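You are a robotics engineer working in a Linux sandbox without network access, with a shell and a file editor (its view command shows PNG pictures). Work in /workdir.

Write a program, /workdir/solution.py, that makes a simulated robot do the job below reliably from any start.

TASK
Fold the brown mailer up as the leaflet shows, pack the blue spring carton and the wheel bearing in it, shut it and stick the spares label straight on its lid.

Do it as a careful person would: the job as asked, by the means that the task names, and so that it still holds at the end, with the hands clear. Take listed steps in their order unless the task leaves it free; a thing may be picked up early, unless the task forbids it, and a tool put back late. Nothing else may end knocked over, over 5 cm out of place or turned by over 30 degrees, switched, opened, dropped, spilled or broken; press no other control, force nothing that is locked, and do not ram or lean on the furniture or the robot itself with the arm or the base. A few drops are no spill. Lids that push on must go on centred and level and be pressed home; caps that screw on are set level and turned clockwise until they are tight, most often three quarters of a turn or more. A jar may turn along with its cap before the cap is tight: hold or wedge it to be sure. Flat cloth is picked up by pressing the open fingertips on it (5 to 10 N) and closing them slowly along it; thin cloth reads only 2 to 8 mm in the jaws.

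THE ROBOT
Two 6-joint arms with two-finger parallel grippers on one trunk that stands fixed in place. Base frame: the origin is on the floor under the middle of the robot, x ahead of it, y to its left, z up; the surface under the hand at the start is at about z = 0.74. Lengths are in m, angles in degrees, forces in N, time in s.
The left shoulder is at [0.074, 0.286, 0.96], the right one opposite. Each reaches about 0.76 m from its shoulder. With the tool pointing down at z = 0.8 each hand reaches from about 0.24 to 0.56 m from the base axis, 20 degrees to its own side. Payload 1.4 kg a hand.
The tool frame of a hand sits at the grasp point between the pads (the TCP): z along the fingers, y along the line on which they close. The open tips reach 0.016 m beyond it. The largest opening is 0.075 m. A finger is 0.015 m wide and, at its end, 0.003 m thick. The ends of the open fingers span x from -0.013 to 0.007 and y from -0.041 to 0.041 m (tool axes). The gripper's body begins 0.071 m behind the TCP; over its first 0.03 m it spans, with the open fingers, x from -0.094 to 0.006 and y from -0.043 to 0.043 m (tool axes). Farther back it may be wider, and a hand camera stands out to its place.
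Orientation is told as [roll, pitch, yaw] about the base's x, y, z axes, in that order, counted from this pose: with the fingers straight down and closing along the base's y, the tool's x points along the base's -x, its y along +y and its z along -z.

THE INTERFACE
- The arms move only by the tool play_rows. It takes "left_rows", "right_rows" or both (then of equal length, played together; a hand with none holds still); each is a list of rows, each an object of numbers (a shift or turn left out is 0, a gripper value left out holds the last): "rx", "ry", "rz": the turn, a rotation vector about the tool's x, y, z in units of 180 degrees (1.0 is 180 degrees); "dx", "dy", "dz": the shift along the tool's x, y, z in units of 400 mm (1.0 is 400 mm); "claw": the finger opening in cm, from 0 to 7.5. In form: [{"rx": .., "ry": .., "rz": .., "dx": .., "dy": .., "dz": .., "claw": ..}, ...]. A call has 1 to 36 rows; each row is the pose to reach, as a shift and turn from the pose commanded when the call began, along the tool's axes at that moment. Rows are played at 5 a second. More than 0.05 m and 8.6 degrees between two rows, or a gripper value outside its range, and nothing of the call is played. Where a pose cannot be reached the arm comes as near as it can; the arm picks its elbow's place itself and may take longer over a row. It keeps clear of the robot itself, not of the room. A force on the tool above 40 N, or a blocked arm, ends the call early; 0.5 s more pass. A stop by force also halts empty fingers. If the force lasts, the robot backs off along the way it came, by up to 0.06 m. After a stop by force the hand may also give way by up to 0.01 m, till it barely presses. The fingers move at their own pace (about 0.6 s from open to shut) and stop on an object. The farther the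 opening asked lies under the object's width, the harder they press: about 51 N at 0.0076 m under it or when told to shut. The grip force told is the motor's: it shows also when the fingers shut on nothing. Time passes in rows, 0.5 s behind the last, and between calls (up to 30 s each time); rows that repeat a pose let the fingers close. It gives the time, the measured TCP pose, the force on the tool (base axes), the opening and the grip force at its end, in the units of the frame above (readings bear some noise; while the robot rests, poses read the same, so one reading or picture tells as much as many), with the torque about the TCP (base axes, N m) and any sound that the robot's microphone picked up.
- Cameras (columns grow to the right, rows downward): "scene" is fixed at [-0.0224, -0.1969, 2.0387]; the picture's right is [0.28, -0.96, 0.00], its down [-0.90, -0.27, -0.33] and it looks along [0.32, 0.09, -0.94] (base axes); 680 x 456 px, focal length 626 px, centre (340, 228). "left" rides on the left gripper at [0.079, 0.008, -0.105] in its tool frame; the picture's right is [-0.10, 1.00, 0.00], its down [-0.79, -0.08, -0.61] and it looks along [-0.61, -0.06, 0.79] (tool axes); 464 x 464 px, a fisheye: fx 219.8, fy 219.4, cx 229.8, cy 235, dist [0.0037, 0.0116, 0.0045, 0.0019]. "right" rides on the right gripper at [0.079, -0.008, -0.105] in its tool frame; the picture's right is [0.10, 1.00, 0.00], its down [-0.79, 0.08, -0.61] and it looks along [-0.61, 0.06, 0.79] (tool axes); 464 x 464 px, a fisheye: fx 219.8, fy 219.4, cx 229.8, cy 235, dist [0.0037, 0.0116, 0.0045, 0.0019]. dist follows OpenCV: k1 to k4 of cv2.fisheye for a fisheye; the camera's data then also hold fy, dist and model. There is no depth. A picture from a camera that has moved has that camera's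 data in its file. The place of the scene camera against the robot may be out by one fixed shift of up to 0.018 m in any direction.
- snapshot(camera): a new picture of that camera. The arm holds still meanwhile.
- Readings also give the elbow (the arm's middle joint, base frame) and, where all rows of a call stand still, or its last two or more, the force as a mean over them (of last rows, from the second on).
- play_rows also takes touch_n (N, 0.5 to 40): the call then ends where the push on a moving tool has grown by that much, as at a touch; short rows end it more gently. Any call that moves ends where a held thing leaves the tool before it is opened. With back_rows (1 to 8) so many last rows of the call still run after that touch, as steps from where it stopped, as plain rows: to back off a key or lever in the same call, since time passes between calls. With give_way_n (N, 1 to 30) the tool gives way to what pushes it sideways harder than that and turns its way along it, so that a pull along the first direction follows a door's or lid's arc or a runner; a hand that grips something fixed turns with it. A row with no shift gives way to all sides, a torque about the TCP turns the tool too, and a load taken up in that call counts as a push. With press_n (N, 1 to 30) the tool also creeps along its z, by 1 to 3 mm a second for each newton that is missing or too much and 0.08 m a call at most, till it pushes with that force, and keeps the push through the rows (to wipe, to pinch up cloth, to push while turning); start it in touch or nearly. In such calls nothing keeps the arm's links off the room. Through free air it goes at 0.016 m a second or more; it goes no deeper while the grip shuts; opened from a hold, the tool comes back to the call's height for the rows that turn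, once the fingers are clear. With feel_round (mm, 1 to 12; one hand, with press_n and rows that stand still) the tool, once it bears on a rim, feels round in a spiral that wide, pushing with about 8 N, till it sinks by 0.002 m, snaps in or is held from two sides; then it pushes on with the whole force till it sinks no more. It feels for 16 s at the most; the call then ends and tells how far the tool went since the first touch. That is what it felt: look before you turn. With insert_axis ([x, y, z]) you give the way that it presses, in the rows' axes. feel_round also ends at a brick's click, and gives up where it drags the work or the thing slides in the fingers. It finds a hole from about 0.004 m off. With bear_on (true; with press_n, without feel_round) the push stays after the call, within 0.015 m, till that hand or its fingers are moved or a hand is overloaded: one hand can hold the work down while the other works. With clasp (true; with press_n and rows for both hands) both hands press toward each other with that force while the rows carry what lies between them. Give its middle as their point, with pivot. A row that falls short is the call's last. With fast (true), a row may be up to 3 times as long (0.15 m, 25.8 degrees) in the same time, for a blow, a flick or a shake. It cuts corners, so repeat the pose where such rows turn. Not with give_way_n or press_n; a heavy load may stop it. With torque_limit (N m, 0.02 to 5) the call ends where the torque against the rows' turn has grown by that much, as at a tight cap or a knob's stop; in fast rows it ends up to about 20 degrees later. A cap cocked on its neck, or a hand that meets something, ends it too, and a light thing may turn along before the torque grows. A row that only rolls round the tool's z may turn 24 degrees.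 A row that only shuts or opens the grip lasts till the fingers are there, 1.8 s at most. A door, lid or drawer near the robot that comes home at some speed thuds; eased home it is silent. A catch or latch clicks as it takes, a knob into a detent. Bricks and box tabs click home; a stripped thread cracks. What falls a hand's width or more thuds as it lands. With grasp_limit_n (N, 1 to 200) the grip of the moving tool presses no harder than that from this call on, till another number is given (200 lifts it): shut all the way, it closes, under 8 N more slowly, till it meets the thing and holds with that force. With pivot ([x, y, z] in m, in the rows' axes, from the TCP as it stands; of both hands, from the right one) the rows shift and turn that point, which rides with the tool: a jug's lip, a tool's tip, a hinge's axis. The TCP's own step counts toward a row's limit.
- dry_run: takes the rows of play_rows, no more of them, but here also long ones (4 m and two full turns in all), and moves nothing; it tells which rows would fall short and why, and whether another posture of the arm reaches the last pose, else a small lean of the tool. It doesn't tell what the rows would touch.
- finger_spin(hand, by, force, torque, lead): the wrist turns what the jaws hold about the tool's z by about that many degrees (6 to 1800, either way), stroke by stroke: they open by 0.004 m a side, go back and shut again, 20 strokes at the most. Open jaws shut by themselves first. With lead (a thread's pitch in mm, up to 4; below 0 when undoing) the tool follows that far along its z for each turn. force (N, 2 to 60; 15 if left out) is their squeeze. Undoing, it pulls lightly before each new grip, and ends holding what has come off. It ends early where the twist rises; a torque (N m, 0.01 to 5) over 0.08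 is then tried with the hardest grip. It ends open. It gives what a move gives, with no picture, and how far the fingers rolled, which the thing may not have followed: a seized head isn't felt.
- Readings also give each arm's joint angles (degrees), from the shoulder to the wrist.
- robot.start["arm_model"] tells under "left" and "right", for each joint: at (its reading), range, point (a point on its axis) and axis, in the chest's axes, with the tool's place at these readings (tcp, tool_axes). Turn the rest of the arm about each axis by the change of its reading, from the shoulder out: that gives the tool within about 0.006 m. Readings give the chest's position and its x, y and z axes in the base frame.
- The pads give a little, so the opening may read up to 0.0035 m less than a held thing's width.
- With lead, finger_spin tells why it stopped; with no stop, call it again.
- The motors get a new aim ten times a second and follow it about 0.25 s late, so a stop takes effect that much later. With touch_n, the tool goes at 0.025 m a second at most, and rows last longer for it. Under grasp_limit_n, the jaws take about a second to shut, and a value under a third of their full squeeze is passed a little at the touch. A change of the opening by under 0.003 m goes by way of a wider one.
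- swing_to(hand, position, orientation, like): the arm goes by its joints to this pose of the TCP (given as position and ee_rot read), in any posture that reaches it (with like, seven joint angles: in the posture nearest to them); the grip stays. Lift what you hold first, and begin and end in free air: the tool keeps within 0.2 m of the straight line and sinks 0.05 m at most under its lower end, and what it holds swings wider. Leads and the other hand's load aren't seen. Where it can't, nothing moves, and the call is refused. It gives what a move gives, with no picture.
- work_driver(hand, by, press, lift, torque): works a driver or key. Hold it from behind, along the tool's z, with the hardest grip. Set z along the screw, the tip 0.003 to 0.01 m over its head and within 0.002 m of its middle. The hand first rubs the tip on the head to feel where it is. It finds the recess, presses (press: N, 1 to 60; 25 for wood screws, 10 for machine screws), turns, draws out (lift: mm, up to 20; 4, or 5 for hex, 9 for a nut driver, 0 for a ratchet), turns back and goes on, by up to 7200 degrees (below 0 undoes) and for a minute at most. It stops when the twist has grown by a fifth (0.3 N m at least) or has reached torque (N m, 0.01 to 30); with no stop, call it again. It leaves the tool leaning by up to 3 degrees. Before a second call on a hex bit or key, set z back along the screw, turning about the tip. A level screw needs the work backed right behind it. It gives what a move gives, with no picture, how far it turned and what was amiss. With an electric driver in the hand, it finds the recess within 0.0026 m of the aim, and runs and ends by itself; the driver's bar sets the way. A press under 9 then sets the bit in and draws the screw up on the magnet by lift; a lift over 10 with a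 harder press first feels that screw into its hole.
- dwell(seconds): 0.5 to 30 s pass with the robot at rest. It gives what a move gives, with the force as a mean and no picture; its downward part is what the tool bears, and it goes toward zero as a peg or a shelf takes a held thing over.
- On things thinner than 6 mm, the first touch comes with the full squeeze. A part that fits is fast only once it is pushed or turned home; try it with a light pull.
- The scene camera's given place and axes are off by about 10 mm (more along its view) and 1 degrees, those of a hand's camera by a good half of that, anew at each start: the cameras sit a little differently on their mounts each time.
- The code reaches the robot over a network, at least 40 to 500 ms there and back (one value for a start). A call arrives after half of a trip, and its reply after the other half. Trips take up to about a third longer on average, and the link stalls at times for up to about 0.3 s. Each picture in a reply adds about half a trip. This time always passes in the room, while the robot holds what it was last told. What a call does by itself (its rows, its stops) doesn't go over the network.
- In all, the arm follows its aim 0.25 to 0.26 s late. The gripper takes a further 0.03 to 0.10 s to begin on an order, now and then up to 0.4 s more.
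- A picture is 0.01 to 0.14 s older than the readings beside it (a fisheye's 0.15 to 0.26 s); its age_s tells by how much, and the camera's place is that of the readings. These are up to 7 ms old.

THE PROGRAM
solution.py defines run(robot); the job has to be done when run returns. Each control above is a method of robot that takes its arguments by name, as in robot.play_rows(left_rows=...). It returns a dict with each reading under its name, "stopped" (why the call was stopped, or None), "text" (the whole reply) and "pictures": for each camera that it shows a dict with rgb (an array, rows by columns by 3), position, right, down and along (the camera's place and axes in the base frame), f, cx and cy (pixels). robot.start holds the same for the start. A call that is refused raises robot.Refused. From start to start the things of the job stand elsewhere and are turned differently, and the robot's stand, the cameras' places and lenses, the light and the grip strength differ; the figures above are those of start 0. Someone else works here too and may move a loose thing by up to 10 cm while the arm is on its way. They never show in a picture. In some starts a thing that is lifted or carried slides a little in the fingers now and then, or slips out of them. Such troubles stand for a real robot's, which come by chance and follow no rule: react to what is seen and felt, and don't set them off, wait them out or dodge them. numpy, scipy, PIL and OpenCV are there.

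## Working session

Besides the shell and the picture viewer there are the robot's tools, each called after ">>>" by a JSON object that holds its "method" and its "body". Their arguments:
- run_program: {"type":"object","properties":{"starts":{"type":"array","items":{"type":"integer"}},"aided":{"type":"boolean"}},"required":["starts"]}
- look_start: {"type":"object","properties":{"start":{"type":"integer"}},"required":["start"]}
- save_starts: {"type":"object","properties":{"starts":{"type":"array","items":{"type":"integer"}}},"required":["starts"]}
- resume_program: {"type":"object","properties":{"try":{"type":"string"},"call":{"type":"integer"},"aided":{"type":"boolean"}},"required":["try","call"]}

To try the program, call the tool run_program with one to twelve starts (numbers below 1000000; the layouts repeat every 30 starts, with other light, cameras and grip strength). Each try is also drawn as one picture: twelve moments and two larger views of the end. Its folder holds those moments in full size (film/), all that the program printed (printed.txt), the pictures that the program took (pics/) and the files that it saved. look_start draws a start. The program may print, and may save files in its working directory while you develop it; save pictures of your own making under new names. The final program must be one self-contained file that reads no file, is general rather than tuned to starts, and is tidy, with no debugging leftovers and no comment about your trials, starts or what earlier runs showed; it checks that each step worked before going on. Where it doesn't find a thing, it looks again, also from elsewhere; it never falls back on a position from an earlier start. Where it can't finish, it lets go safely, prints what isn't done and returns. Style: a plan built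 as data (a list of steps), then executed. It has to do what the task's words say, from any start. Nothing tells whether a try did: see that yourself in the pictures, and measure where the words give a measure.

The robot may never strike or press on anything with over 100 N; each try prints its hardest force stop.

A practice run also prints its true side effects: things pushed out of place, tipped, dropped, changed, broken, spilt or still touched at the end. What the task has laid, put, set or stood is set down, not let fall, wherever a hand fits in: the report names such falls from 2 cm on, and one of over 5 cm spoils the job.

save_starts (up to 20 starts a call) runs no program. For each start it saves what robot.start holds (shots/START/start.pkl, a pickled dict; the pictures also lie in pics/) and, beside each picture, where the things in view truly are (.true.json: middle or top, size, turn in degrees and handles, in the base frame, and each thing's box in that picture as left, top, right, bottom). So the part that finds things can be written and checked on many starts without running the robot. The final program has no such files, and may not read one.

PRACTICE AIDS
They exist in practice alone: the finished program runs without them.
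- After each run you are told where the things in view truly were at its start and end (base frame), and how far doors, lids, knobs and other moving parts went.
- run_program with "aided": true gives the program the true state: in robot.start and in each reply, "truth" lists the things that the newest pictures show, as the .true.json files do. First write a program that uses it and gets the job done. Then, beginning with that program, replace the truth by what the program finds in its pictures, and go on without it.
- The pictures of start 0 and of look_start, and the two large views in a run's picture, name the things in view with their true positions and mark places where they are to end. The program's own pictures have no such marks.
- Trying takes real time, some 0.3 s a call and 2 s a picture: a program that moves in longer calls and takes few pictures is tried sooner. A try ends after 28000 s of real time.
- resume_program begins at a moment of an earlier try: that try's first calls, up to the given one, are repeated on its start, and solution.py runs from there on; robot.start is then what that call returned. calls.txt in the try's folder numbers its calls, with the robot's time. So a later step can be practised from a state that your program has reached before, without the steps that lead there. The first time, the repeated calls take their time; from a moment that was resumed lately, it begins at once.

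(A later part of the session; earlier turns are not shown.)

```bash
cd /workdir && cat src/job.py; sed -n 140,203p src/spots.py
```

```text
# ----------------------------------------------------------- folding the tray

SIDE_PLACES = {"right": [(x, y, yaw) for y in (0.16, 0.18, 0.13, 0.2) for x in (0.42, 0.4, 0.44) for yaw in (-90, -84, -97)],
               "left": [(x, y, yaw) for y in (0.04, 0.07, 0.01, 0.1) for x in (0.42, 0.44, 0.4) for yaw in (-88, -82, -95)]}
HOLDS = {"right": Stance("left", "tuck flap", -1, 30, 35, 45), "left": Stance("right", "right outer wall", -1, -38, -20)}
FRONT_HOLDS = [Stance("left", "front wall", -1, pitch, along) for along in (-55, -35) for pitch in (-35, -25, -45)]
PRISING_TILTS = (-4.3, -5.8, -3.0, -7.0)
TILT_SPINS = (0, 14, 26)
BACK_WAYS = [(Stance("left", "tuck flap", 1, pitch, along), slant) for along in (-30, -15, 0) for pitch in (-38, -33)
             for slant in ((0, -32, 40), (10, -36, 40))]
TILT, HAND_OVER, WALL_BEND, EAR_BEND = 48.0, 95.0, 148.0, 167.0


def arc_lag(wall):
    return float(np.interp(wall, (0, 40, HAND_OVER, WALL_BEND), (LOWEST, 20, 4, 0)))


class Tray(Opening):
    """Standing the four walls up and locking them."""

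    def stands(self, name, least):
        return self.world.fold(name) >= least

    def pick_up(self, name, *sides):
        """Raise a flat flap far enough for the fingers to take it."""
        stance = need(self.pick_up_way(self.world.box(), name, sides), f"no hand can get at the {name}")
        self.park(other(stance.side))
        tilts = cycle(PRISING_TILTS)
        tilt = next(tilts)
        for attempt in range(6):
            if self.stands(name, 7.5):
                self.scoop(stance)
            elif not self.prise(stance, tilt, min(17 + 2 * attempt, 22)):
                tilt = next(tilts)
            self.inspect(stance.side, name)
            if self.stands(name, RAISED):
                return

    def drag(self):
        """Draw the blank to its station by the tuck flap."""
        stance, path = need(self.drag_way(self.world.box(), self.station), "the tuck flap is out of reach")
        self.park("right")
        site, _ = self.grasp(stance)
        there = Site(self.station, stance)
        self.move("left", [Site(raised(p, 3), stance).on(50) for p in (site.box, *path)] + [there.on(80), there.on(45)], 0.015, 5)
        self.world.put_box(*self.station[:2, 3], heading(self.station), 0.008, 3)
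        self.release(there, 45)
        self.expect({stance.name: 38}, 4)
        self.find_mailer("left")

    def front_way(self, box, least=0.002):
        def judge(stance, least):
            return self.margin(stance.side, Site(box, stance).bend_path(LOWEST, WALL_BEND), None, least)

        return self.choose(self.stances("front wall", (-25, -15, -32), (0, 30, -30)), judge, 0.018, least)

    def front_margin(self, box, least):
        """The room for what is left to do on the front wall, with the mailer at this place."""
        room = (1.0, "")
        if not self.stands("front wall", 82):
            self.front_way(box, least)
            room = self.chosen
        if not self.stands("front wall", RAISED):
            self.pick_up_way(box, "front wall", SIDES, 0.015, least)
            room = min(room, self.chosen)
        return room

    def raise_front(self):
        """Bend the front wall far over and wait, so that it springs back to upright."""
        stance = need(self.front_way(self.world.box()), "no hand can get at the front wall")
        self.park(other(stance.side))
        site, angle = self.grasp(stance)
        self.bend(site, angle, WALL_BEND)
        self.dwell(30)
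        self.bend(site, WALL_BEND, UPRIGHT, 1)
        self.release(site, UPRIGHT)
        self.expect({"front wall": UPRIGHT, "left front ear": -8, "right front ear": -8}, 4)
        self.world.loosen_box(0.004, 1.5)
        self.park(stance.side)
        self.inspect("scene", "front wall")

    def back_way(self, box, least=0.002):
        return self.choose(BACK_WAYS, lambda way, least: self.back_margin(box, *way, least), 0.015, least), self.chosen

    def back_margin(self, box, stance, slant, least):
        """The room for swinging the back wall up, with the mailer at this place."""
        state = {"front wall": UPRIGHT}
        swing = [Site(box, stance).on(LOWEST, 74)] + [handle(box, stance, a, lag=arc_lag(a)) for a in steps(0, WALL_BEND, 37)]
        finger = assuming([floor_finger(box, *slant, 3, 9), floor_finger(box, *slant, 75)],
                          {**state, "back wall": HAND_OVER - 5, "lid": 7, "tuck flap": 5})
        return self.worst(least, lambda: self.margin("left", assuming(swing, state), None, least), lambda: self.margin(
            "right", finger, self.balls_at("left", handle(box, stance, HAND_OVER, lag=arc_lag(HAND_OVER))), least))

    def raise_back(self):
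        """Swing the lid over by its tuck flap, while the other hand keeps the floor down at first."""
        def arc(wall, along=0.0, across=0.0):
            cos, sin = cos_sin(wall)
            return handle(self.held_box, stance, wall, (along * cos - across * sin, along * sin + across * cos), arc_lag(wall))

        def finger(height, press=0.0):
            return floor_finger(self.world.box(), *slant, height, press)

        stance, slant = need(self.back_way(self.world.box())[0], "there is no room to raise the back wall")
        self.park("right")
        if self.stands("back wall", 12):
            self.seize(stance, LOWEST)
        else:
            self.bend(*self.grasp(stance), LOWEST, 1)
        first = max(self.world.fold("back wall"), 0)
        self.go("right", finger(75))
        self.look("right")
        self.move("right", [finger(16)], 0.015)
        self.look("right")
        self.move("right", [finger(3), finger(3, 9)], 0.005, 2.5)
        self.move("left", [arc(a, 1.5, 1.5) for a in steps(first, HAND_OVER - 8, 6)] + [arc(HAND_OVER, -7, 1.8)], 0.015, rest=2)
        self.check_hold()
        self.expect({"back wall": HAND_OVER - 5, "lid": 7, "tuck flap": 5}, 4)
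        self.move("right", [finger(3), finger(16), finger(75)], 0.02, rest=0)
        self.park("right")
        self.move("left", [arc(a, np.interp(a, (100, WALL_BEND), (-6, -1.5)), 1.4) for a in steps(HAND_OVER + 4, WALL_BEND, 6)], 0.015)
        self.check_hold()
        self.dwell(30)
        self.leave_back_wall()

    def leave_back_wall(self):
        """Let the back wall come upright, bend the tuck flap to where it is handy, and let go."""
        box, stance = self.held_box, self.holder
        self.move("left", [handle(box, stance, a, (0, -1.5), np.interp(a, (86, WALL_BEND), (20, 0))) for a in steps(WALL_BEND, 86, 6)], 0.02)
        self.move("left", [handle(box, stance, 86, (0, -7), lag) for lag in (20, 35, 50, 68)], 0.012, rest=4)
        self.move("left", [handle(box, stance, 85, (0, -7), 42), handle(box, stance, 85, lag=42)], 0.015)
        self.move("left", [self.shifted("left", 0, 0, 36), self.shifted("left", 0, 45)], 0.012)
        self.holder = None
        self.expect({"back wall": 81, "lid": 2, "tuck flap": 33, "left back ear": -1, "right back ear": -1}, 5)
        self.world.loosen_box(0.005, 2)
        self.park("left")
        self.inspect("scene", "back wall")

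    def side_margin(self, side, box, least):
        """The room for the work on one side, with the mailer at this place."""
        stance, ears = HOLDS[side], {f"{side} front ear": 88, f"{side} back ear": 88}
        state = {"back wall": UPRIGHT, "lid": 0, "tuck flap": 45}
        mate = self.balls_at(stance.side, holding(box, stance))
        return self.worst(
            least, lambda: self.fits([box]), lambda: self.margin(stance.side, [holding(box, stance, 6)], None, least),
            lambda: max(self.tilt_margin(side, box, spin, least) for spin in TILT_SPINS),
            lambda: self.margin(side, self.sweep_path(box, f"{side} back ear", STICKS["back ear"][0], EAR_BEND, state), mate, least),
            lambda: self.margin(side, self.sweep_path(box, f"{side} front ear", STICKS["front ear"][0], EAR_BEND, state), None, least),
            lambda: self.margin(side, assuming(Roll(box, side).outline(), {**state, **ears}), mate, least))

    def tilt_margin(self, side, box, spin, least):
        box = box @ frame(turn(UP, -SIGN[side] * spin))
        spots = assuming([holding(tipped(box, side, TILT), HOLDS[side])], {f"{side} outer wall": TILT})
        return min(self.fits([box]), self.margin(HOLDS[side].side, spots, None, least))

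    def front_hold(self, goal):
        """How the left hand can take the front wall, slide the mailer to the goal and hold it there."""
        def judge(stance, least):
            spots = [Site(box, stance).on(UPRIGHT, 74, claw=SCOOP_GAP), holding(box, stance, 6), holding(blend(box, goal, 0.5), stance)]
            return self.margin("left", spots + [holding(goal, stance, 9)], None, least)

        box = self.world.box()
        return need(self.choose(FRONT_HOLDS, judge, 0.008, -0.004), "the left hand can't get at the front wall")

    def present(self, side):
        """Slide the mailer to where the hands can work on one of its sides."""
        goal = need(self.choose([placed(*p) for p in SIDE_PLACES[side]], lambda box, least: self.side_margin(side, box, least), 0.0105, 0),
                    f"there is no room to fold the {side} side")
        self.hold(self.front_hold(goal) if side == "right" else HOLDS[side])
        self.shift_box(goal)
        self.places[side] = goal

    def fold_ear(self, side, end):
        if (side, end) == ("right", "front"):
            self.hold(self.front_hold(self.world.box()))
            self.hold_down(9)
        else:
            self.hold(HOLDS[side])
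        self.sweep(side, f"{side} {end} ear", STICKS[f"{end} ear"][0], EAR_BEND, 1.4)

    def crease_side(self, side):
        """Tip the mailer over onto a side flap, which then stays raised enough for a finger."""
        self.hold(HOLDS[side])
        self.park(side)
        stance, box = self.holder, self.held_box
        spin = self.choose(TILT_SPINS, lambda spin, least: self.tilt_margin(side, box, spin, least), 0.012, -1)
        turned = box @ frame(turn(UP, -SIGN[side] * spin))
        spots = [holding(box, stance), holding(turned, stance)] + [holding(tipped(turned, side, a), stance) for a in steps(0, TILT, 10)]
        for spot in spots[2:]:
            spot.force = -2.5 * UP
        self.move(stance.side, spots, 0.02, rest=6)
        self.move(stance.side, spots[::-1], 0.02, rest=0)
        self.expect({f"{side} outer wall": settled(TILT - 5)}, 6)
        self.world.loosen_box(0.005, 2)
        self.steady()

    def roll_side(self, side):
        """Stand a side wall up, roll it over the ears and pinch it till its tabs catch in the floor."""
        self.hold(HOLDS[side])
        self.hold_down(7, 86)
        self.clicks = 0
        curled = self.curl(side) > 45
        roll = self.straddle_side(side) if curled else self.lift_side(side)
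        self.insist(side, roll.down(1 if curled else 3), 0.01, 4, rest=1)
        for _ in range(3):
            if self.pinch_side(side, roll):
                break
        self.insist(side, roll.leaving(), 0.015, rest=0, grasp_limit_n=200)
        self.expect(dict(zip(roll.names, (*ROLLED, 90, 90))), 2)
        self.inspect(side, roll.names[0])

    def curl(self, side):
        return self.world.fold(f"{side} wall top") + self.world.fold(f"{side} inner wall")

    def is_rolled(self, side):
        return self.stands(f"{side} outer wall", 80) and self.curl(side) > 160

    def lift_side(self, side):
        """Push a straight side flap upright from below, then bend its upper half over with the upper finger."""
        name = f"{side} outer wall"
        self.arrive(side, lambda: Roll(self.world.box(), side).under(self.world.fold(name), self.world.fold(name), 152, 0))
        roll, flap = Roll(self.world.box(), side), self.world.fold(name)
        if flap < 10:
            raise Fail(f"the {name} lies too flat")
        low = max(flap - 9, 4)
        self.move(side, [roll.under(low, flap, 142, 0), roll.under(low, flap, 118, 0), roll.under(flap + 10, flap)], 0.012)
        self.move(side, [roll.under(a, flap) for a in steps(flap + 10, 70, 12)], 0.012)
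        self.move(side, roll.opening(), 0.012, rest=2)
        self.hold_down(7, 91)
        self.insist(side, roll.over(), 0.01, rest=1)
        return roll

    def straddle_side(self, side):
        """Take a side flap that has sprung open again between the open fingers, and push it upright."""
        name = f"{side} outer wall"
        self.arrive(side, lambda: Roll(self.world.box(), side).behind(self.world.fold(name), 55))
        roll = Roll(self.world.box(), side)
        self.hold_down(7, 91)
        self.insist(side, [roll.behind(a) for a in steps(self.world.fold(name), 80, 12)] + roll.over()[-1:], 0.01, rest=1)
        return roll

    def pinch_side(self, side, roll):
        """Pinch a rolled wall flat, then ease the grip while pushing it down; tells whether it went flat."""
        rise = np.clip(PINCH_HEIGHT - 1000 * (carry(self.tool(side), (0.004, 0, TIP))[2] - TABLE), -2, 8)
        self.insist(side, roll.shutting(rise)[:-1], 0.01, grasp_limit_n=45)
        self.insist(side, roll.shutting(rise)[-1:], 0.01, rest=9)
        if not self.holds_wall(side):
            return False
        width, slack = 1000 * self.gap(side), 0.35
        for _ in range(7):
            self.insist(side, [roll.seating(rise, width + 4.5)], rest=2, grasp_limit_n=8)
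            self.insist(side, [roll.seating(rise, width + slack)], rest=7)
            loose, tight = 1000 * self.gap(side) > width + 1.1, self.squeeze(side) > 14
            if not loose and not tight:
                break
            slack += 0.25 * (tight - loose)
        self.insist(side, [roll.seating(rise - 5, None, 8)], 0.003, rest=3)
        self.insist(side, [roll.seating(rise - 3, 17)], 0.01, rest=4)
        return True

    def latch_side(self, side):
        """Press on top of a rolled wall till both its tabs have clicked home."""
        self.hold(HOLDS[side])
        roll = Roll(self.world.box(), side)
        if apart(self.tool(side), roll.topping(20).pose)[0] > 0.06:
            self.arrive(side, lambda: Roll(self.world.box(), side).topping(30))
            roll = Roll(self.world.box(), side)
        self.move(side, [roll.topping(20), roll.topping(12)], 0.02, rest=3)
        for press in (7, 10):
            self.move(side, [roll.topping(0), roll.topping(0, press)], 0.005, rest=3)
            if self.clicks >= 2:
                self.finished.add(side)
                break
        self.move(side, [roll.topping(0), roll.topping(30)], 0.015)
        if side not in self.finished:
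            raise Fail("no click was heard")
        self.expect(dict(zip(roll.names, (*ROLLED, 90, 90))), 0.3)
        self.world.locked.update(roll.names)
STICKS = {"front ear": [Stick(-35, 0, 28, -80, 127, -85)],
          "back ear": [Stick(-8, 0.45, 53, -95, 127, 85)],
          "lid wing": [Stick(t, f, lean, camera, 120, 180) for lean in (55, 68, 42) for t, f in ((0, 0.45), (-20, 0.3))
                       for camera in (-95, -60)]}


def tipped(box, side, angle):
    """The mailer stood up on the crease of one side."""
    return box @ about((0, SIGN[side], 0), (SIGN[side] * 0.0933, 0, CARD / 2), angle)


class Roll:
    """The spots of one hand that stands a side wall up and rolls it over the ears."""

    def __init__(self, box, side, pitch=-34):
        self.site = Site(box, Stance(side, f"{side} outer wall", -SIGN[side], pitch, 0))
        self.names = side_panels(side)

    def spot(self, u, z, lean, finger, gap, folds, push=(0, 0), claw=None):
        return self.site.spot(u, z, lean, finger, gap, push, gap if claw is None else claw,
                              dict(zip(self.names, folds)), self.names)

    def under(self, angle, flap, radius=104.0, push=1.2):
        cos, sin = cos_sin(angle)
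        return self.spot(radius * cos + 4 * sin, radius * sin - 4 * cos, np.interp(angle, (40, 88), (38, 45)), 0, 0,
                         (max(flap, angle + 5), 0, 0), (-push * sin, push * cos))

    def behind(self, angle, back=0.0):
        """The open fingers round a flap that is curled already, or drawn back from there."""
        cos, sin = cos_sin(angle)
        u, z = np.array([44 * cos + 8 * sin, 44 * sin - 8 * cos]) + back * np.array(cos_sin(40))
        return self.spot(u, z, 50, 1, 74, (angle, 55, 50))

    def opening(self):
        return [self.spot(9, 96, 45, 0, 0, (88, 0, 0), (-1.2, 0))] + [
            self.spot(3, 94, 45, -1, gap, (90, 0, 0), (-1.5, 0)) for gap in (12, 24, 36, 48, 60)]

    def over(self):
        return [self.spot(-12, 94, 45, -1, 60, (90, 10, 10), (-3, -1)),
                self.spot(-26, 88, 45, -1, 60, (90, 20, 20), (-3, -2)),
                self.spot(2.5, 35, 45, 1, 60, (90, 35, 35), (-2, -3))]

    def down(self, press=3.0):
        return [self.spot(2.5, z, lean, 1, gap, (90, fold, fold), (-1, -press))
                for lean, gap, z, fold in ((30, 52, 32, 48), (15, 46, 28, 62), (0, 40, 23, 72))]

    def shutting(self, rise):
        return [self.spot(2, PINCH_HEIGHT + rise, 0, 1, gap, (90, 90, 90), (0, -1)) for gap in (34, 27, 21)] + [
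            self.spot(2, PINCH_HEIGHT + rise, 0, 1, 9, (90, 90, 90), claw=0)]

    def seating(self, rise, claw, press=0.0):
        return self.site.spot(-3.4, PINCH_HEIGHT + rise, push=(0, -press), claw=claw, folds=dict(zip(self.names, ROLLED)), touch=self.names)

    def leaving(self):
        spots = [self.spot(u, z, lean, 0, 34, (90, 90, 90)) for u, z, lean in ((-3, 18, 0), (-3, 50, 7), (-6, 82, 22))]
        for spot, forward in zip(spots, (0, 0.012, 0.012)):
            spot.pose = frame(None, -forward * self.site.box[:3, 1]) @ spot.pose
        return spots

    def topping(self, height, press=0.0):
        """The side of the shut fingers across the top of the wall."""
        return self.spot(-21, 60 + height, 52, 0, 0, (90, 90, 90), (0, -press))

    def outline(self):
```

```bash
cd /workdir && cp -r src old/src_pinch && cp old/src_2000/close.py src/close.py && cp old/src_2000/spots.py src/spots.py && grep -n "PACKED" src/*.py | head -3; cat sub.py; sed -n 1,60p src/spots.py; cat v/t46.py; cat src/lab.py
```

```text
src/close.py:40:        packing = [Spot(packed_pose(box, name, 0, PACKED[name]) @ grip_on(name, 0, PACK_PITCH), claw=0.047, box=box) for name in ITEMS]
src/close.py:71:        across = max((PACKED[name], -PACKED[name], 0.04, -0.04), key=clearance)
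src/spots.py:15:PACKED = {"carton": -0.029, "bearing": 0.031}
def sub(f,a,b):
    f='/workdir/src/'+f+'.py'; s=open(f).read(); assert s.count(a)==1,(f,a[:60],s.count(a)); open(f,'w').write(s.replace(a,b))


# ------------------------------------------------------ where the fingers go

Stance = namedtuple("Stance", "side name flip pitch along lag", defaults=[0.0])
Stick = namedtuple("Stick", "toward follow lean camera out up")
LENGTH = {"front wall": 59.0, "tuck flap": 54.0, "left inner wall": 57.8, "right inner wall": 57.8}
SCOOP_LEAN, SCOOP_GAP, DEEP, UPRIGHT = 52.0, 30.0, 30.0, 88.0
LOWEST = 90 - SCOOP_LEAN
FLAP_BEND, TUCK_DEPTH, TUCK_GAP, BACKING = 104.0, 32.0, 44.0, 26.0
ROLLED, SPRUNG, PINCH_HEIGHT = (90, 80, 99), (51, 55, 62), 21.0
SKIN = np.array([(x, finger * (3 + 0.25 * s), 16 - s) for s in range(0, 76, 2) for finger in (-1, 0, 1)
                 for x in np.linspace(6, -2 - 0.77 * s, 5)]) / 1000
PACK_PITCH, ITEM_SQUEEZE, RAISED = -35.0, 30, 20.0
PACKED = {"carton": -0.029, "bearing": 0.031}
LABEL_PLACE = (0.017, 0.0, 0.0622)


def settled(angle):
    """Where a crease comes to rest after it was bent this far."""
    return 0.565 * (angle - 9)


def raised(pose, millimetres):
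    return frame(None, millimetres / 1000 * UP) @ pose


def assuming(spots, folds):
    for spot in spots:
        spot.folds = {**folds, **spot.folds}
    return spots


class Site:
    """Spots at a crease that lies on the table: u outward from it and z up, in mm.

    The stance tells which finger is the outer one, how the hand is pitched and where along the crease it works.
    """

    def __init__(self, box, stance):
        k = BLANK.index[stance.name]
        self.box, self.stance = box, stance
        across = stance.flip * BLANK.runs[k]
        self.frame = box @ frame(np.c_[np.cross(across, UP), across, UP], BLANK.pivots[k] * (1, 1, 0))

    def spot(self, u, z, lean=0.0, finger=0, gap=0.0, push=(0, 0), claw=None, folds=None, touch=None):
        """The middle of the fingertips, or the outer (1) or inner (-1) one, at u and z."""
        flip, pitch, along = self.stance[2:5]
        axes = turn((1, 0, 0), -flip * lean) @ attitude(pitch=pitch)
        point = np.array([0.004, flip * finger * gap / 2000, TIP])
        pose = self.frame @ frame(axes, np.array([along, flip * u, z]) / 1000 - axes @ point)
        return Spot(pose, point, self.frame[:3, :3] @ (0, flip * push[0], push[1]),
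                    None if claw is None else claw / 1000, self.box, folds, touch or (self.stance.name,))

    def on(self, angle, radius=DEEP, press=0.0, claw=None, folds=None):
        """The fingers along the flap as it stands at this angle."""
        cos, sin = cos_sin(angle)
        return self.spot(radius * cos, 1.5 + radius * sin, 90 - angle, push=(0, -press), claw=claw,
                         folds={self.stance.name: angle} if folds is None else folds)

import sys; sys.path.insert(0,'/workdir')
from rs import *
for run,ns in (('052_start2',(412,417)),('052_start14',(398,403,412,415,418,422)),('052_start3',(504,509,518,521,524,528)),('052_start6',(467,472,481,484,487,491)),('052_start8',(428,433,442,445,448,452))):
    L={d['n']:d for d in load(run) if d['what']=='snapshot'}
    for n in ns:
        d=L[n]; T={t['name']:t for t in d['truth']}; o=[]
        tr=[T.get('brown mailer '+k,{}).get('now',np.nan) for k in('lid','tuck flap')]
        if np.isnan(tr).any(): continue
        for dl,df in ((0,0),(0,12),(0,-12),(6,0),(-6,0)):
            x=at(run,n-1); x.note=lambda *a:None; w=x.world
            w.put_fold('lid',tr[0]+dl,6); w.put_fold('tuck flap',tr[1]+df,12)
            sh=Shot(d['pictures']['right'],'right',w); w.arrive(sh); x.prepare(sh); Job.fit(x,sh,True)
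            o.append('%+3.0f/%+3.0f%s'%(w.fold('lid')-tr[0],w.fold('tuck flap')-tr[1],' ' if sh.found else '!'))
        print(run[4:],n,tr,*o,sh.fit.count,'%.2f'%sh.fit.share)


import os, pickle, re, sys
START = int(re.search(r'start(\d+)', os.getcwd()).group(1)) if re.search(r'start(\d+)', os.getcwd()) else 0
V = START // 30
L, R = SIDES
TOE = (0.005, 0, TIP)
def cs(a): return np.cos(np.radians(a)), np.sin(np.radians(a))
def brief(o):
    if hasattr(o, 'shape'): return '(%.2f %.2f %.0f)' % (*o[:2, 3], heading(o)) if o.shape == (4, 4) else o
    return '(' + ' '.join(str(brief(k)) for k in o) + ')' if isinstance(o, tuple) else o
class Spy:
    def __init__(s, robot, lab): s.r, s.lab, s.start, s.Refused = robot, lab, robot.start, robot.Refused
    def __getattr__(s, name):
        def call(**kw):
            s.lab.save(); r = getattr(s.r, name)(**kw); s.lab.n += 1
            if name != 'dry_run': s.lab.log(name, r)
            if 'truth' in r: s.lab.truth = {t['name']: t for t in r['truth']}
            return r
        return call
class Lab(Job):
    def __init__(s, robot, resume=None):
        s.n = s.clicks = 0; s.truth = {}; s.held = set(); s.feed = False; s.strict = 0
        if resume:
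            run, n = resume; d = '/workdir/runs/%s/' % run; f = open(d + 'states.pkl', 'rb'); s.first = pickle.load(open(d + 'log.pkl', 'rb'))
            while True:
                d = pickle.load(f)
                if d['n'] == n: break
            s.world = World(s.first); s.world.__dict__.update({k: d[k] for k in ('x', 'cov', 'last_seen')})
            s.holder = d.get('holder') and Stance(*d['holder']); s.held_box = d.get('held_box'); s.aim, s.n, s.reply = d['aim'], d['n'], d['reply']; s.things = {k: Block(k, v[0]) for k, v in d['things'].items()}; s.__dict__.update({'finished': set(), 'places': {}, 'station': None, **d.get('more', {})}); s.load = d.get('load') and Load(*d['load']); s.label = d.get('label') and Stance(*d['label']); s.whites = {k: s.__dict__.get('whites', {}).get(k, np.full(3, 255.0)) for k in (*SIDES, 'scene')}
            s.truth = {t['name']: t for t in s.reply.get('truth', [])}; s.world.locked = {n for k in SIDES if k in s.finished for n in side_panels(k)}
        else:
            super().__init__(robot); s.first = robot.start
            s.truth = {t['name']: t for t in robot.start.get('truth', [])}
        s.robot = Spy(robot, s); s.log('start', s.first)
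    def save(s):
        w = s.world
        with open('states.pkl', 'ab') as f: pickle.dump(dict(more={k: v for k, v in s.__dict__.items() if k in ('whites', 'station', 'finished', 'places', 'clicks', 'stage')}, load=s.load and tuple(s.load), label=s.label and tuple(s.label), holder=s.holder and tuple(s.holder), held_box=s.held_box, x=w.x, cov=w.cov, last_seen=w.last_seen, aim=s.aim, n=s.n, reply={k: v for k, v in s.reply.items() if k != 'pictures'}, things={k: (b.pose, b.size) for k, b in s.things.items()}), f)
        s.saved = 1
    def log(s, what, r):
        d = dict(r); d.update(what=what, n=s.n)
        with open('log.pkl', 'ab') as f: pickle.dump(d, f)
    def note(s, *a):
        with open('notes.txt', 'a') as f: print(' '.join(' '.join(map(str, (s.n, *a))).split()).replace('[ ', '['), file=f)
    def ang(s, name):
        t = s.truth.get('brown mailer ' + name)
        return t['now'] if t else s.world.fold(name)
    def true_box(s):
        m = s.truth.get('brown mailer')
        if not m: return None
        A, B = [0j], [complex(*m['centre'][:2])]
        for n, p in (('front wall', (0, -56.5)), ('back wall', (0, 56.5)), ('left outer wall', (-93.3, 0)), ('right outer wall', (93.3, 0))):
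            t = s.truth.get('brown mailer ' + n)
            if t: A.append(complex(*p) / 1000); B.append(complex(*t['pivot'][:2]))
        A, B = np.array(A), np.array(B); z = ((B - B.mean()) * np.conj(A - A.mean())).sum() + 0.008 * np.exp(1j * np.radians(m['yaw'])); z /= abs(z); o = B.mean() - z * A.mean()
        return o.real, o.imag, np.degrees(np.angle(z))
    def take_truth(s, force=False):
        w = s.world; b = s.true_box()
        for n in BLANK.names[1:]:
            if 'brown mailer ' + n in s.truth: w.put_fold(n, s.ang(n), 0.3)
        if b and (force or np.hypot(*(w.x[PART['box']][:2] - b[:2])) > 0.002 or abs(wrap(w.x[PART['box']][5] - b[2])) > 1): w.put_box(*b, 0.001, 0.4)
        for k, n in (('carton', 'blue spring carton'), ('bearing', 'wheel bearing')):
            if n in s.truth and k not in s.held: t = s.truth[n]; s.things[k] = Block(k, frame(turn(UP, t['yaw']), t['centre']))
    def heed(s, r, aims):
        for k in r:
            if 'reach' in k or 'stopped ' in k: s.note('!!', k[:10], r[k][:60])
        if r['stopped']: s.why = r['stopped']
        return super().heed(r, aims)
    def play(s, paths, rest=1, tag=None, **kw):
        s.why = s.why if sys._getframe(1).f_code.co_name == 'heed' else ''; ok = super().play(paths, rest, **kw)
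        f = sys._getframe(1)
        while f.f_code.co_name in ('move', 'slow', 'both', 'insist'): f = f.f_back
        if f.f_code.co_name != 'travel': tag = tag or f.f_code.co_name[:7]
        if s.feed: s.take_truth()
        if tag or not ok: s.state(tag, list(paths))
        if not ok and s.strict > 1 and 'held thing' not in s.why: raise Fail('short')
        return ok
    def move(s, side, spots, *a, **kw):
        m = s.margin(side, spots, s.balls(other(side)))
        if m[0] < 0.001: s.note('TIGHT', side[0], '%.0f' % (m[0] * 1000), m[1], sys._getframe(1).f_code.co_name)
        if m[0] < -0.004 and ('joint' in m[1] or 'stretch' in m[1]) and s.strict: raise Fail('reach')
        return super().move(side, spots, *a, **kw)
    def choose(s, options, *a, **kw):
        o = super().choose(options, *a, **kw); f = sys._getframe(1); names = []
        while f: names.append(f.f_code.co_name); f = f.f_back
        if 'choose' not in names and 'goals' not in names and (o is not None or names[0] != 'next_push'): s.note('chose', names[0], '' if names[0] in ('next_push', 'drag_way') else brief(o), '%.0f %s' % (s.chosen[0] * 1000, s.chosen[1]))
        return o
    def see(s, name, shot, *a):
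        ok = super().see(name, shot, *a); t = s.truth.get({'carton': 'blue spring carton', 'bearing': 'wheel bearing', 'feeder': 'spares label'}.get(name))
        if ok and t: P = s.things[name].pose; s.note('see', name, shot.camera[0], ((P[:2, 3] - t['centre'][:2]) * 1000).round(), '' if name == 'bearing' else '%.0f' % ((heading(P) - t['yaw'] + 90) % 180 - 90))
        else: s.note('see', name, shot.camera[0], brief(s.things[name].pose) if ok else 'NO')
        return ok
    def bring(s, pose):
        g = s.load.grip; super().bring(pose); s.note('regrip', (1000 * (inverse(g) @ s.load.grip)[:3, 3]).round())
    def dwell(s, t): super().dwell(t); s.state('dwell')
    def state(s, tag, sides=()):
        r, o, b = s.reply, [], inverse(s.world.box())
        for side in sides:
            o.append(side[0].upper() + str((carry(b @ s.tool(side), TOE) * 1000).round(0).astype(int)) + 'g%.0f/%.0f' % (r[side + '_finger_gap'] * 1000, r[side + '_gripper_force'])
                     + 'F' + str((b[:3, :3] @ r.get(side + '_mean force', r[side + '_contact_force'])).round(0).astype(int)))
        seen = s.__dict__.setdefault('told', {})
        for n in BLANK.names[1:]:
            a = s.ang(n)
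            if abs(a - seen.get(n, 0)) > 1.4: o.append('%s=%.0f' % (''.join(w[0] for w in n.split()), a)); seen[n] = a
        t = s.true_box()
        if t and (np.abs(np.subtract(t, seen.get('box', (0, 0, 0))) * (1000, 1000, 1.5)) > 2).any(): o.append('box %.0f %.0f %.0f' % (t[0] * 1000, t[1] * 1000, t[2])); seen['box'] = t
        if s.truth.get('brown mailer', {}).get('tilt', 0) > 1: o.append('tilt%d' % s.truth['brown mailer']['tilt'])
        for k in r:
            if 'sound' in k or 'heard' in k: o.append(str(r[k])[:60])
        s.note(tag, *o)
    def shoot(s, side):
        sh = super().shoot(side)
        if s.feed: s.take_truth()
        s.before = s.world.x.copy(); return sh
    def look(s, side, *a, **k):
        sh = super().look(side, *a, **k); w = s.world; o = []
        if side in SIDES:
            d = [(inverse(w.box(v)) @ w.true_tool(side, sh.joints, v, True))[:3, 3] for v in (s.before, w.x)]; o.append(((d[1] - d[0]) * 1000).round(0).astype(int))
        if not s.feed and s.truth:
            t = s.true_box(); v = w.x[PART['box']]
            if t: o.append('dbox %.0f %.0f %.1f' % ((v[0] - t[0]) * 1000, (v[1] - t[1]) * 1000, wrap(v[5] - t[2])))
            o += ['%s%+.0f' % (''.join(k[0] for k in n.split()), w.fold(n) - s.ang(n)) for n in BLANK.names[1:] if abs(w.fold(n) - s.ang(n)) > 3.5]
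        s.note('look', side[0], sh.fit.count, '%.2f %.0f' % (sh.fit.share, sh.fit.surprise), '' if sh.found else 'LOST', *o)
        return sh
    def slow(s, side, spots, step=0.005, swing=2.5, **kw): return s.move(side, spots, step, swing, **kw)
    def both(s, a, b, step=0.03, swing=7, **kw): return s.play({L: s.path(L, a, step, swing), R: s.path(R, b, step, swing)}, **kw)
    def up(s, side, dz, claw=None, back=0):
        T = s.tool(side); return Spot(frame(None, (dz * UP - back * T[:3, 2]) / 1000) @ T, claw=None if claw is None else claw / 1000)
def force_of(x, side, point=TOE):
    ch = x.world.chains[side]; q = x.joints(side); T, J = ch.jacobian(q); tau = np.radians(x.aim[side] - q) * STIFFNESS
    A = J[:3].T + np.cross(J[3:].T, T[:3, :3] @ point); W = 1 / np.array([.4, .6, .5, .08, .06, .06])
    return (x.world.box()[:3, :3].T @ np.linalg.lstsq(A * W[:, None], tau * W, rcond=None)[0]).round(1)
_complete = complete
def complete(x, stage):
    x.stage = PLAN.index(stage) if stage in PLAN else -1
    if x.stage >= globals().get('STOP', 99): raise SystemExit
    return _complete(x, stage)
def job(x): execute(x, PLAN[x.__dict__.get('stage', 0):])
def run(robot):
    global print
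    import traceback, builtins
    x = Lab(robot, RESUME(START) if 'RESUME' in globals() else None)
    print = lambda *a, **k: builtins.print(*a, **k) if k else x.note('##', 't%.0f' % x.reply['t'], *a)
    try: job(x)
    except SystemExit: pass
    except Fail as e: x.note('FAIL', e)
    except Exception: x.note('CRASH', traceback.format_exc()[-900:])
    x.look('scene'); x.state('end'); x.note('label', x.label_truth()); x.save()
_locate = locate
def locate(shot, looks, pose, *a, **k):
    f = _locate(shot, looks, pose, *a, **k); x = sys._getframe(1).f_locals.get('self')
    if x and looks.colour == 'pale':
        o = inverse(x.label_goal()) @ f.pose; x.note('label seen', (o[:2, 3] * 1000).round(), '%.1f agree %.2f score %.2f' % (heading(o), f.agreement, f.score), x.label_truth())
    return f
def label_truth(x):
    t, b = x.truth.get('spares label'), x.true_box()
    return t and b and 'true %s %.1f' % (((carry(inverse(placed(*b)), t['centre']) - LABEL_PLACE) * 1000).round(), wrap(t['yaw'] - b[2]))
Lab.label_truth = label_truth
def lt(x,tag):
    x.shoot(R if tag in('in','shut','pull','laid') else 'scene' if tag=='end' else L); t=x.truth.get('spares label')
    if t: x.note('  L',tag,(carry(inverse(x.world.box()),t['centre'])*1000).round(),'yaw',round(wrap(t['yaw']-heading(x.world.box())),1),{k:v for k,v in t.items() if k not in('name','box','size','centre','yaw')})
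Lab.lt=lt
```

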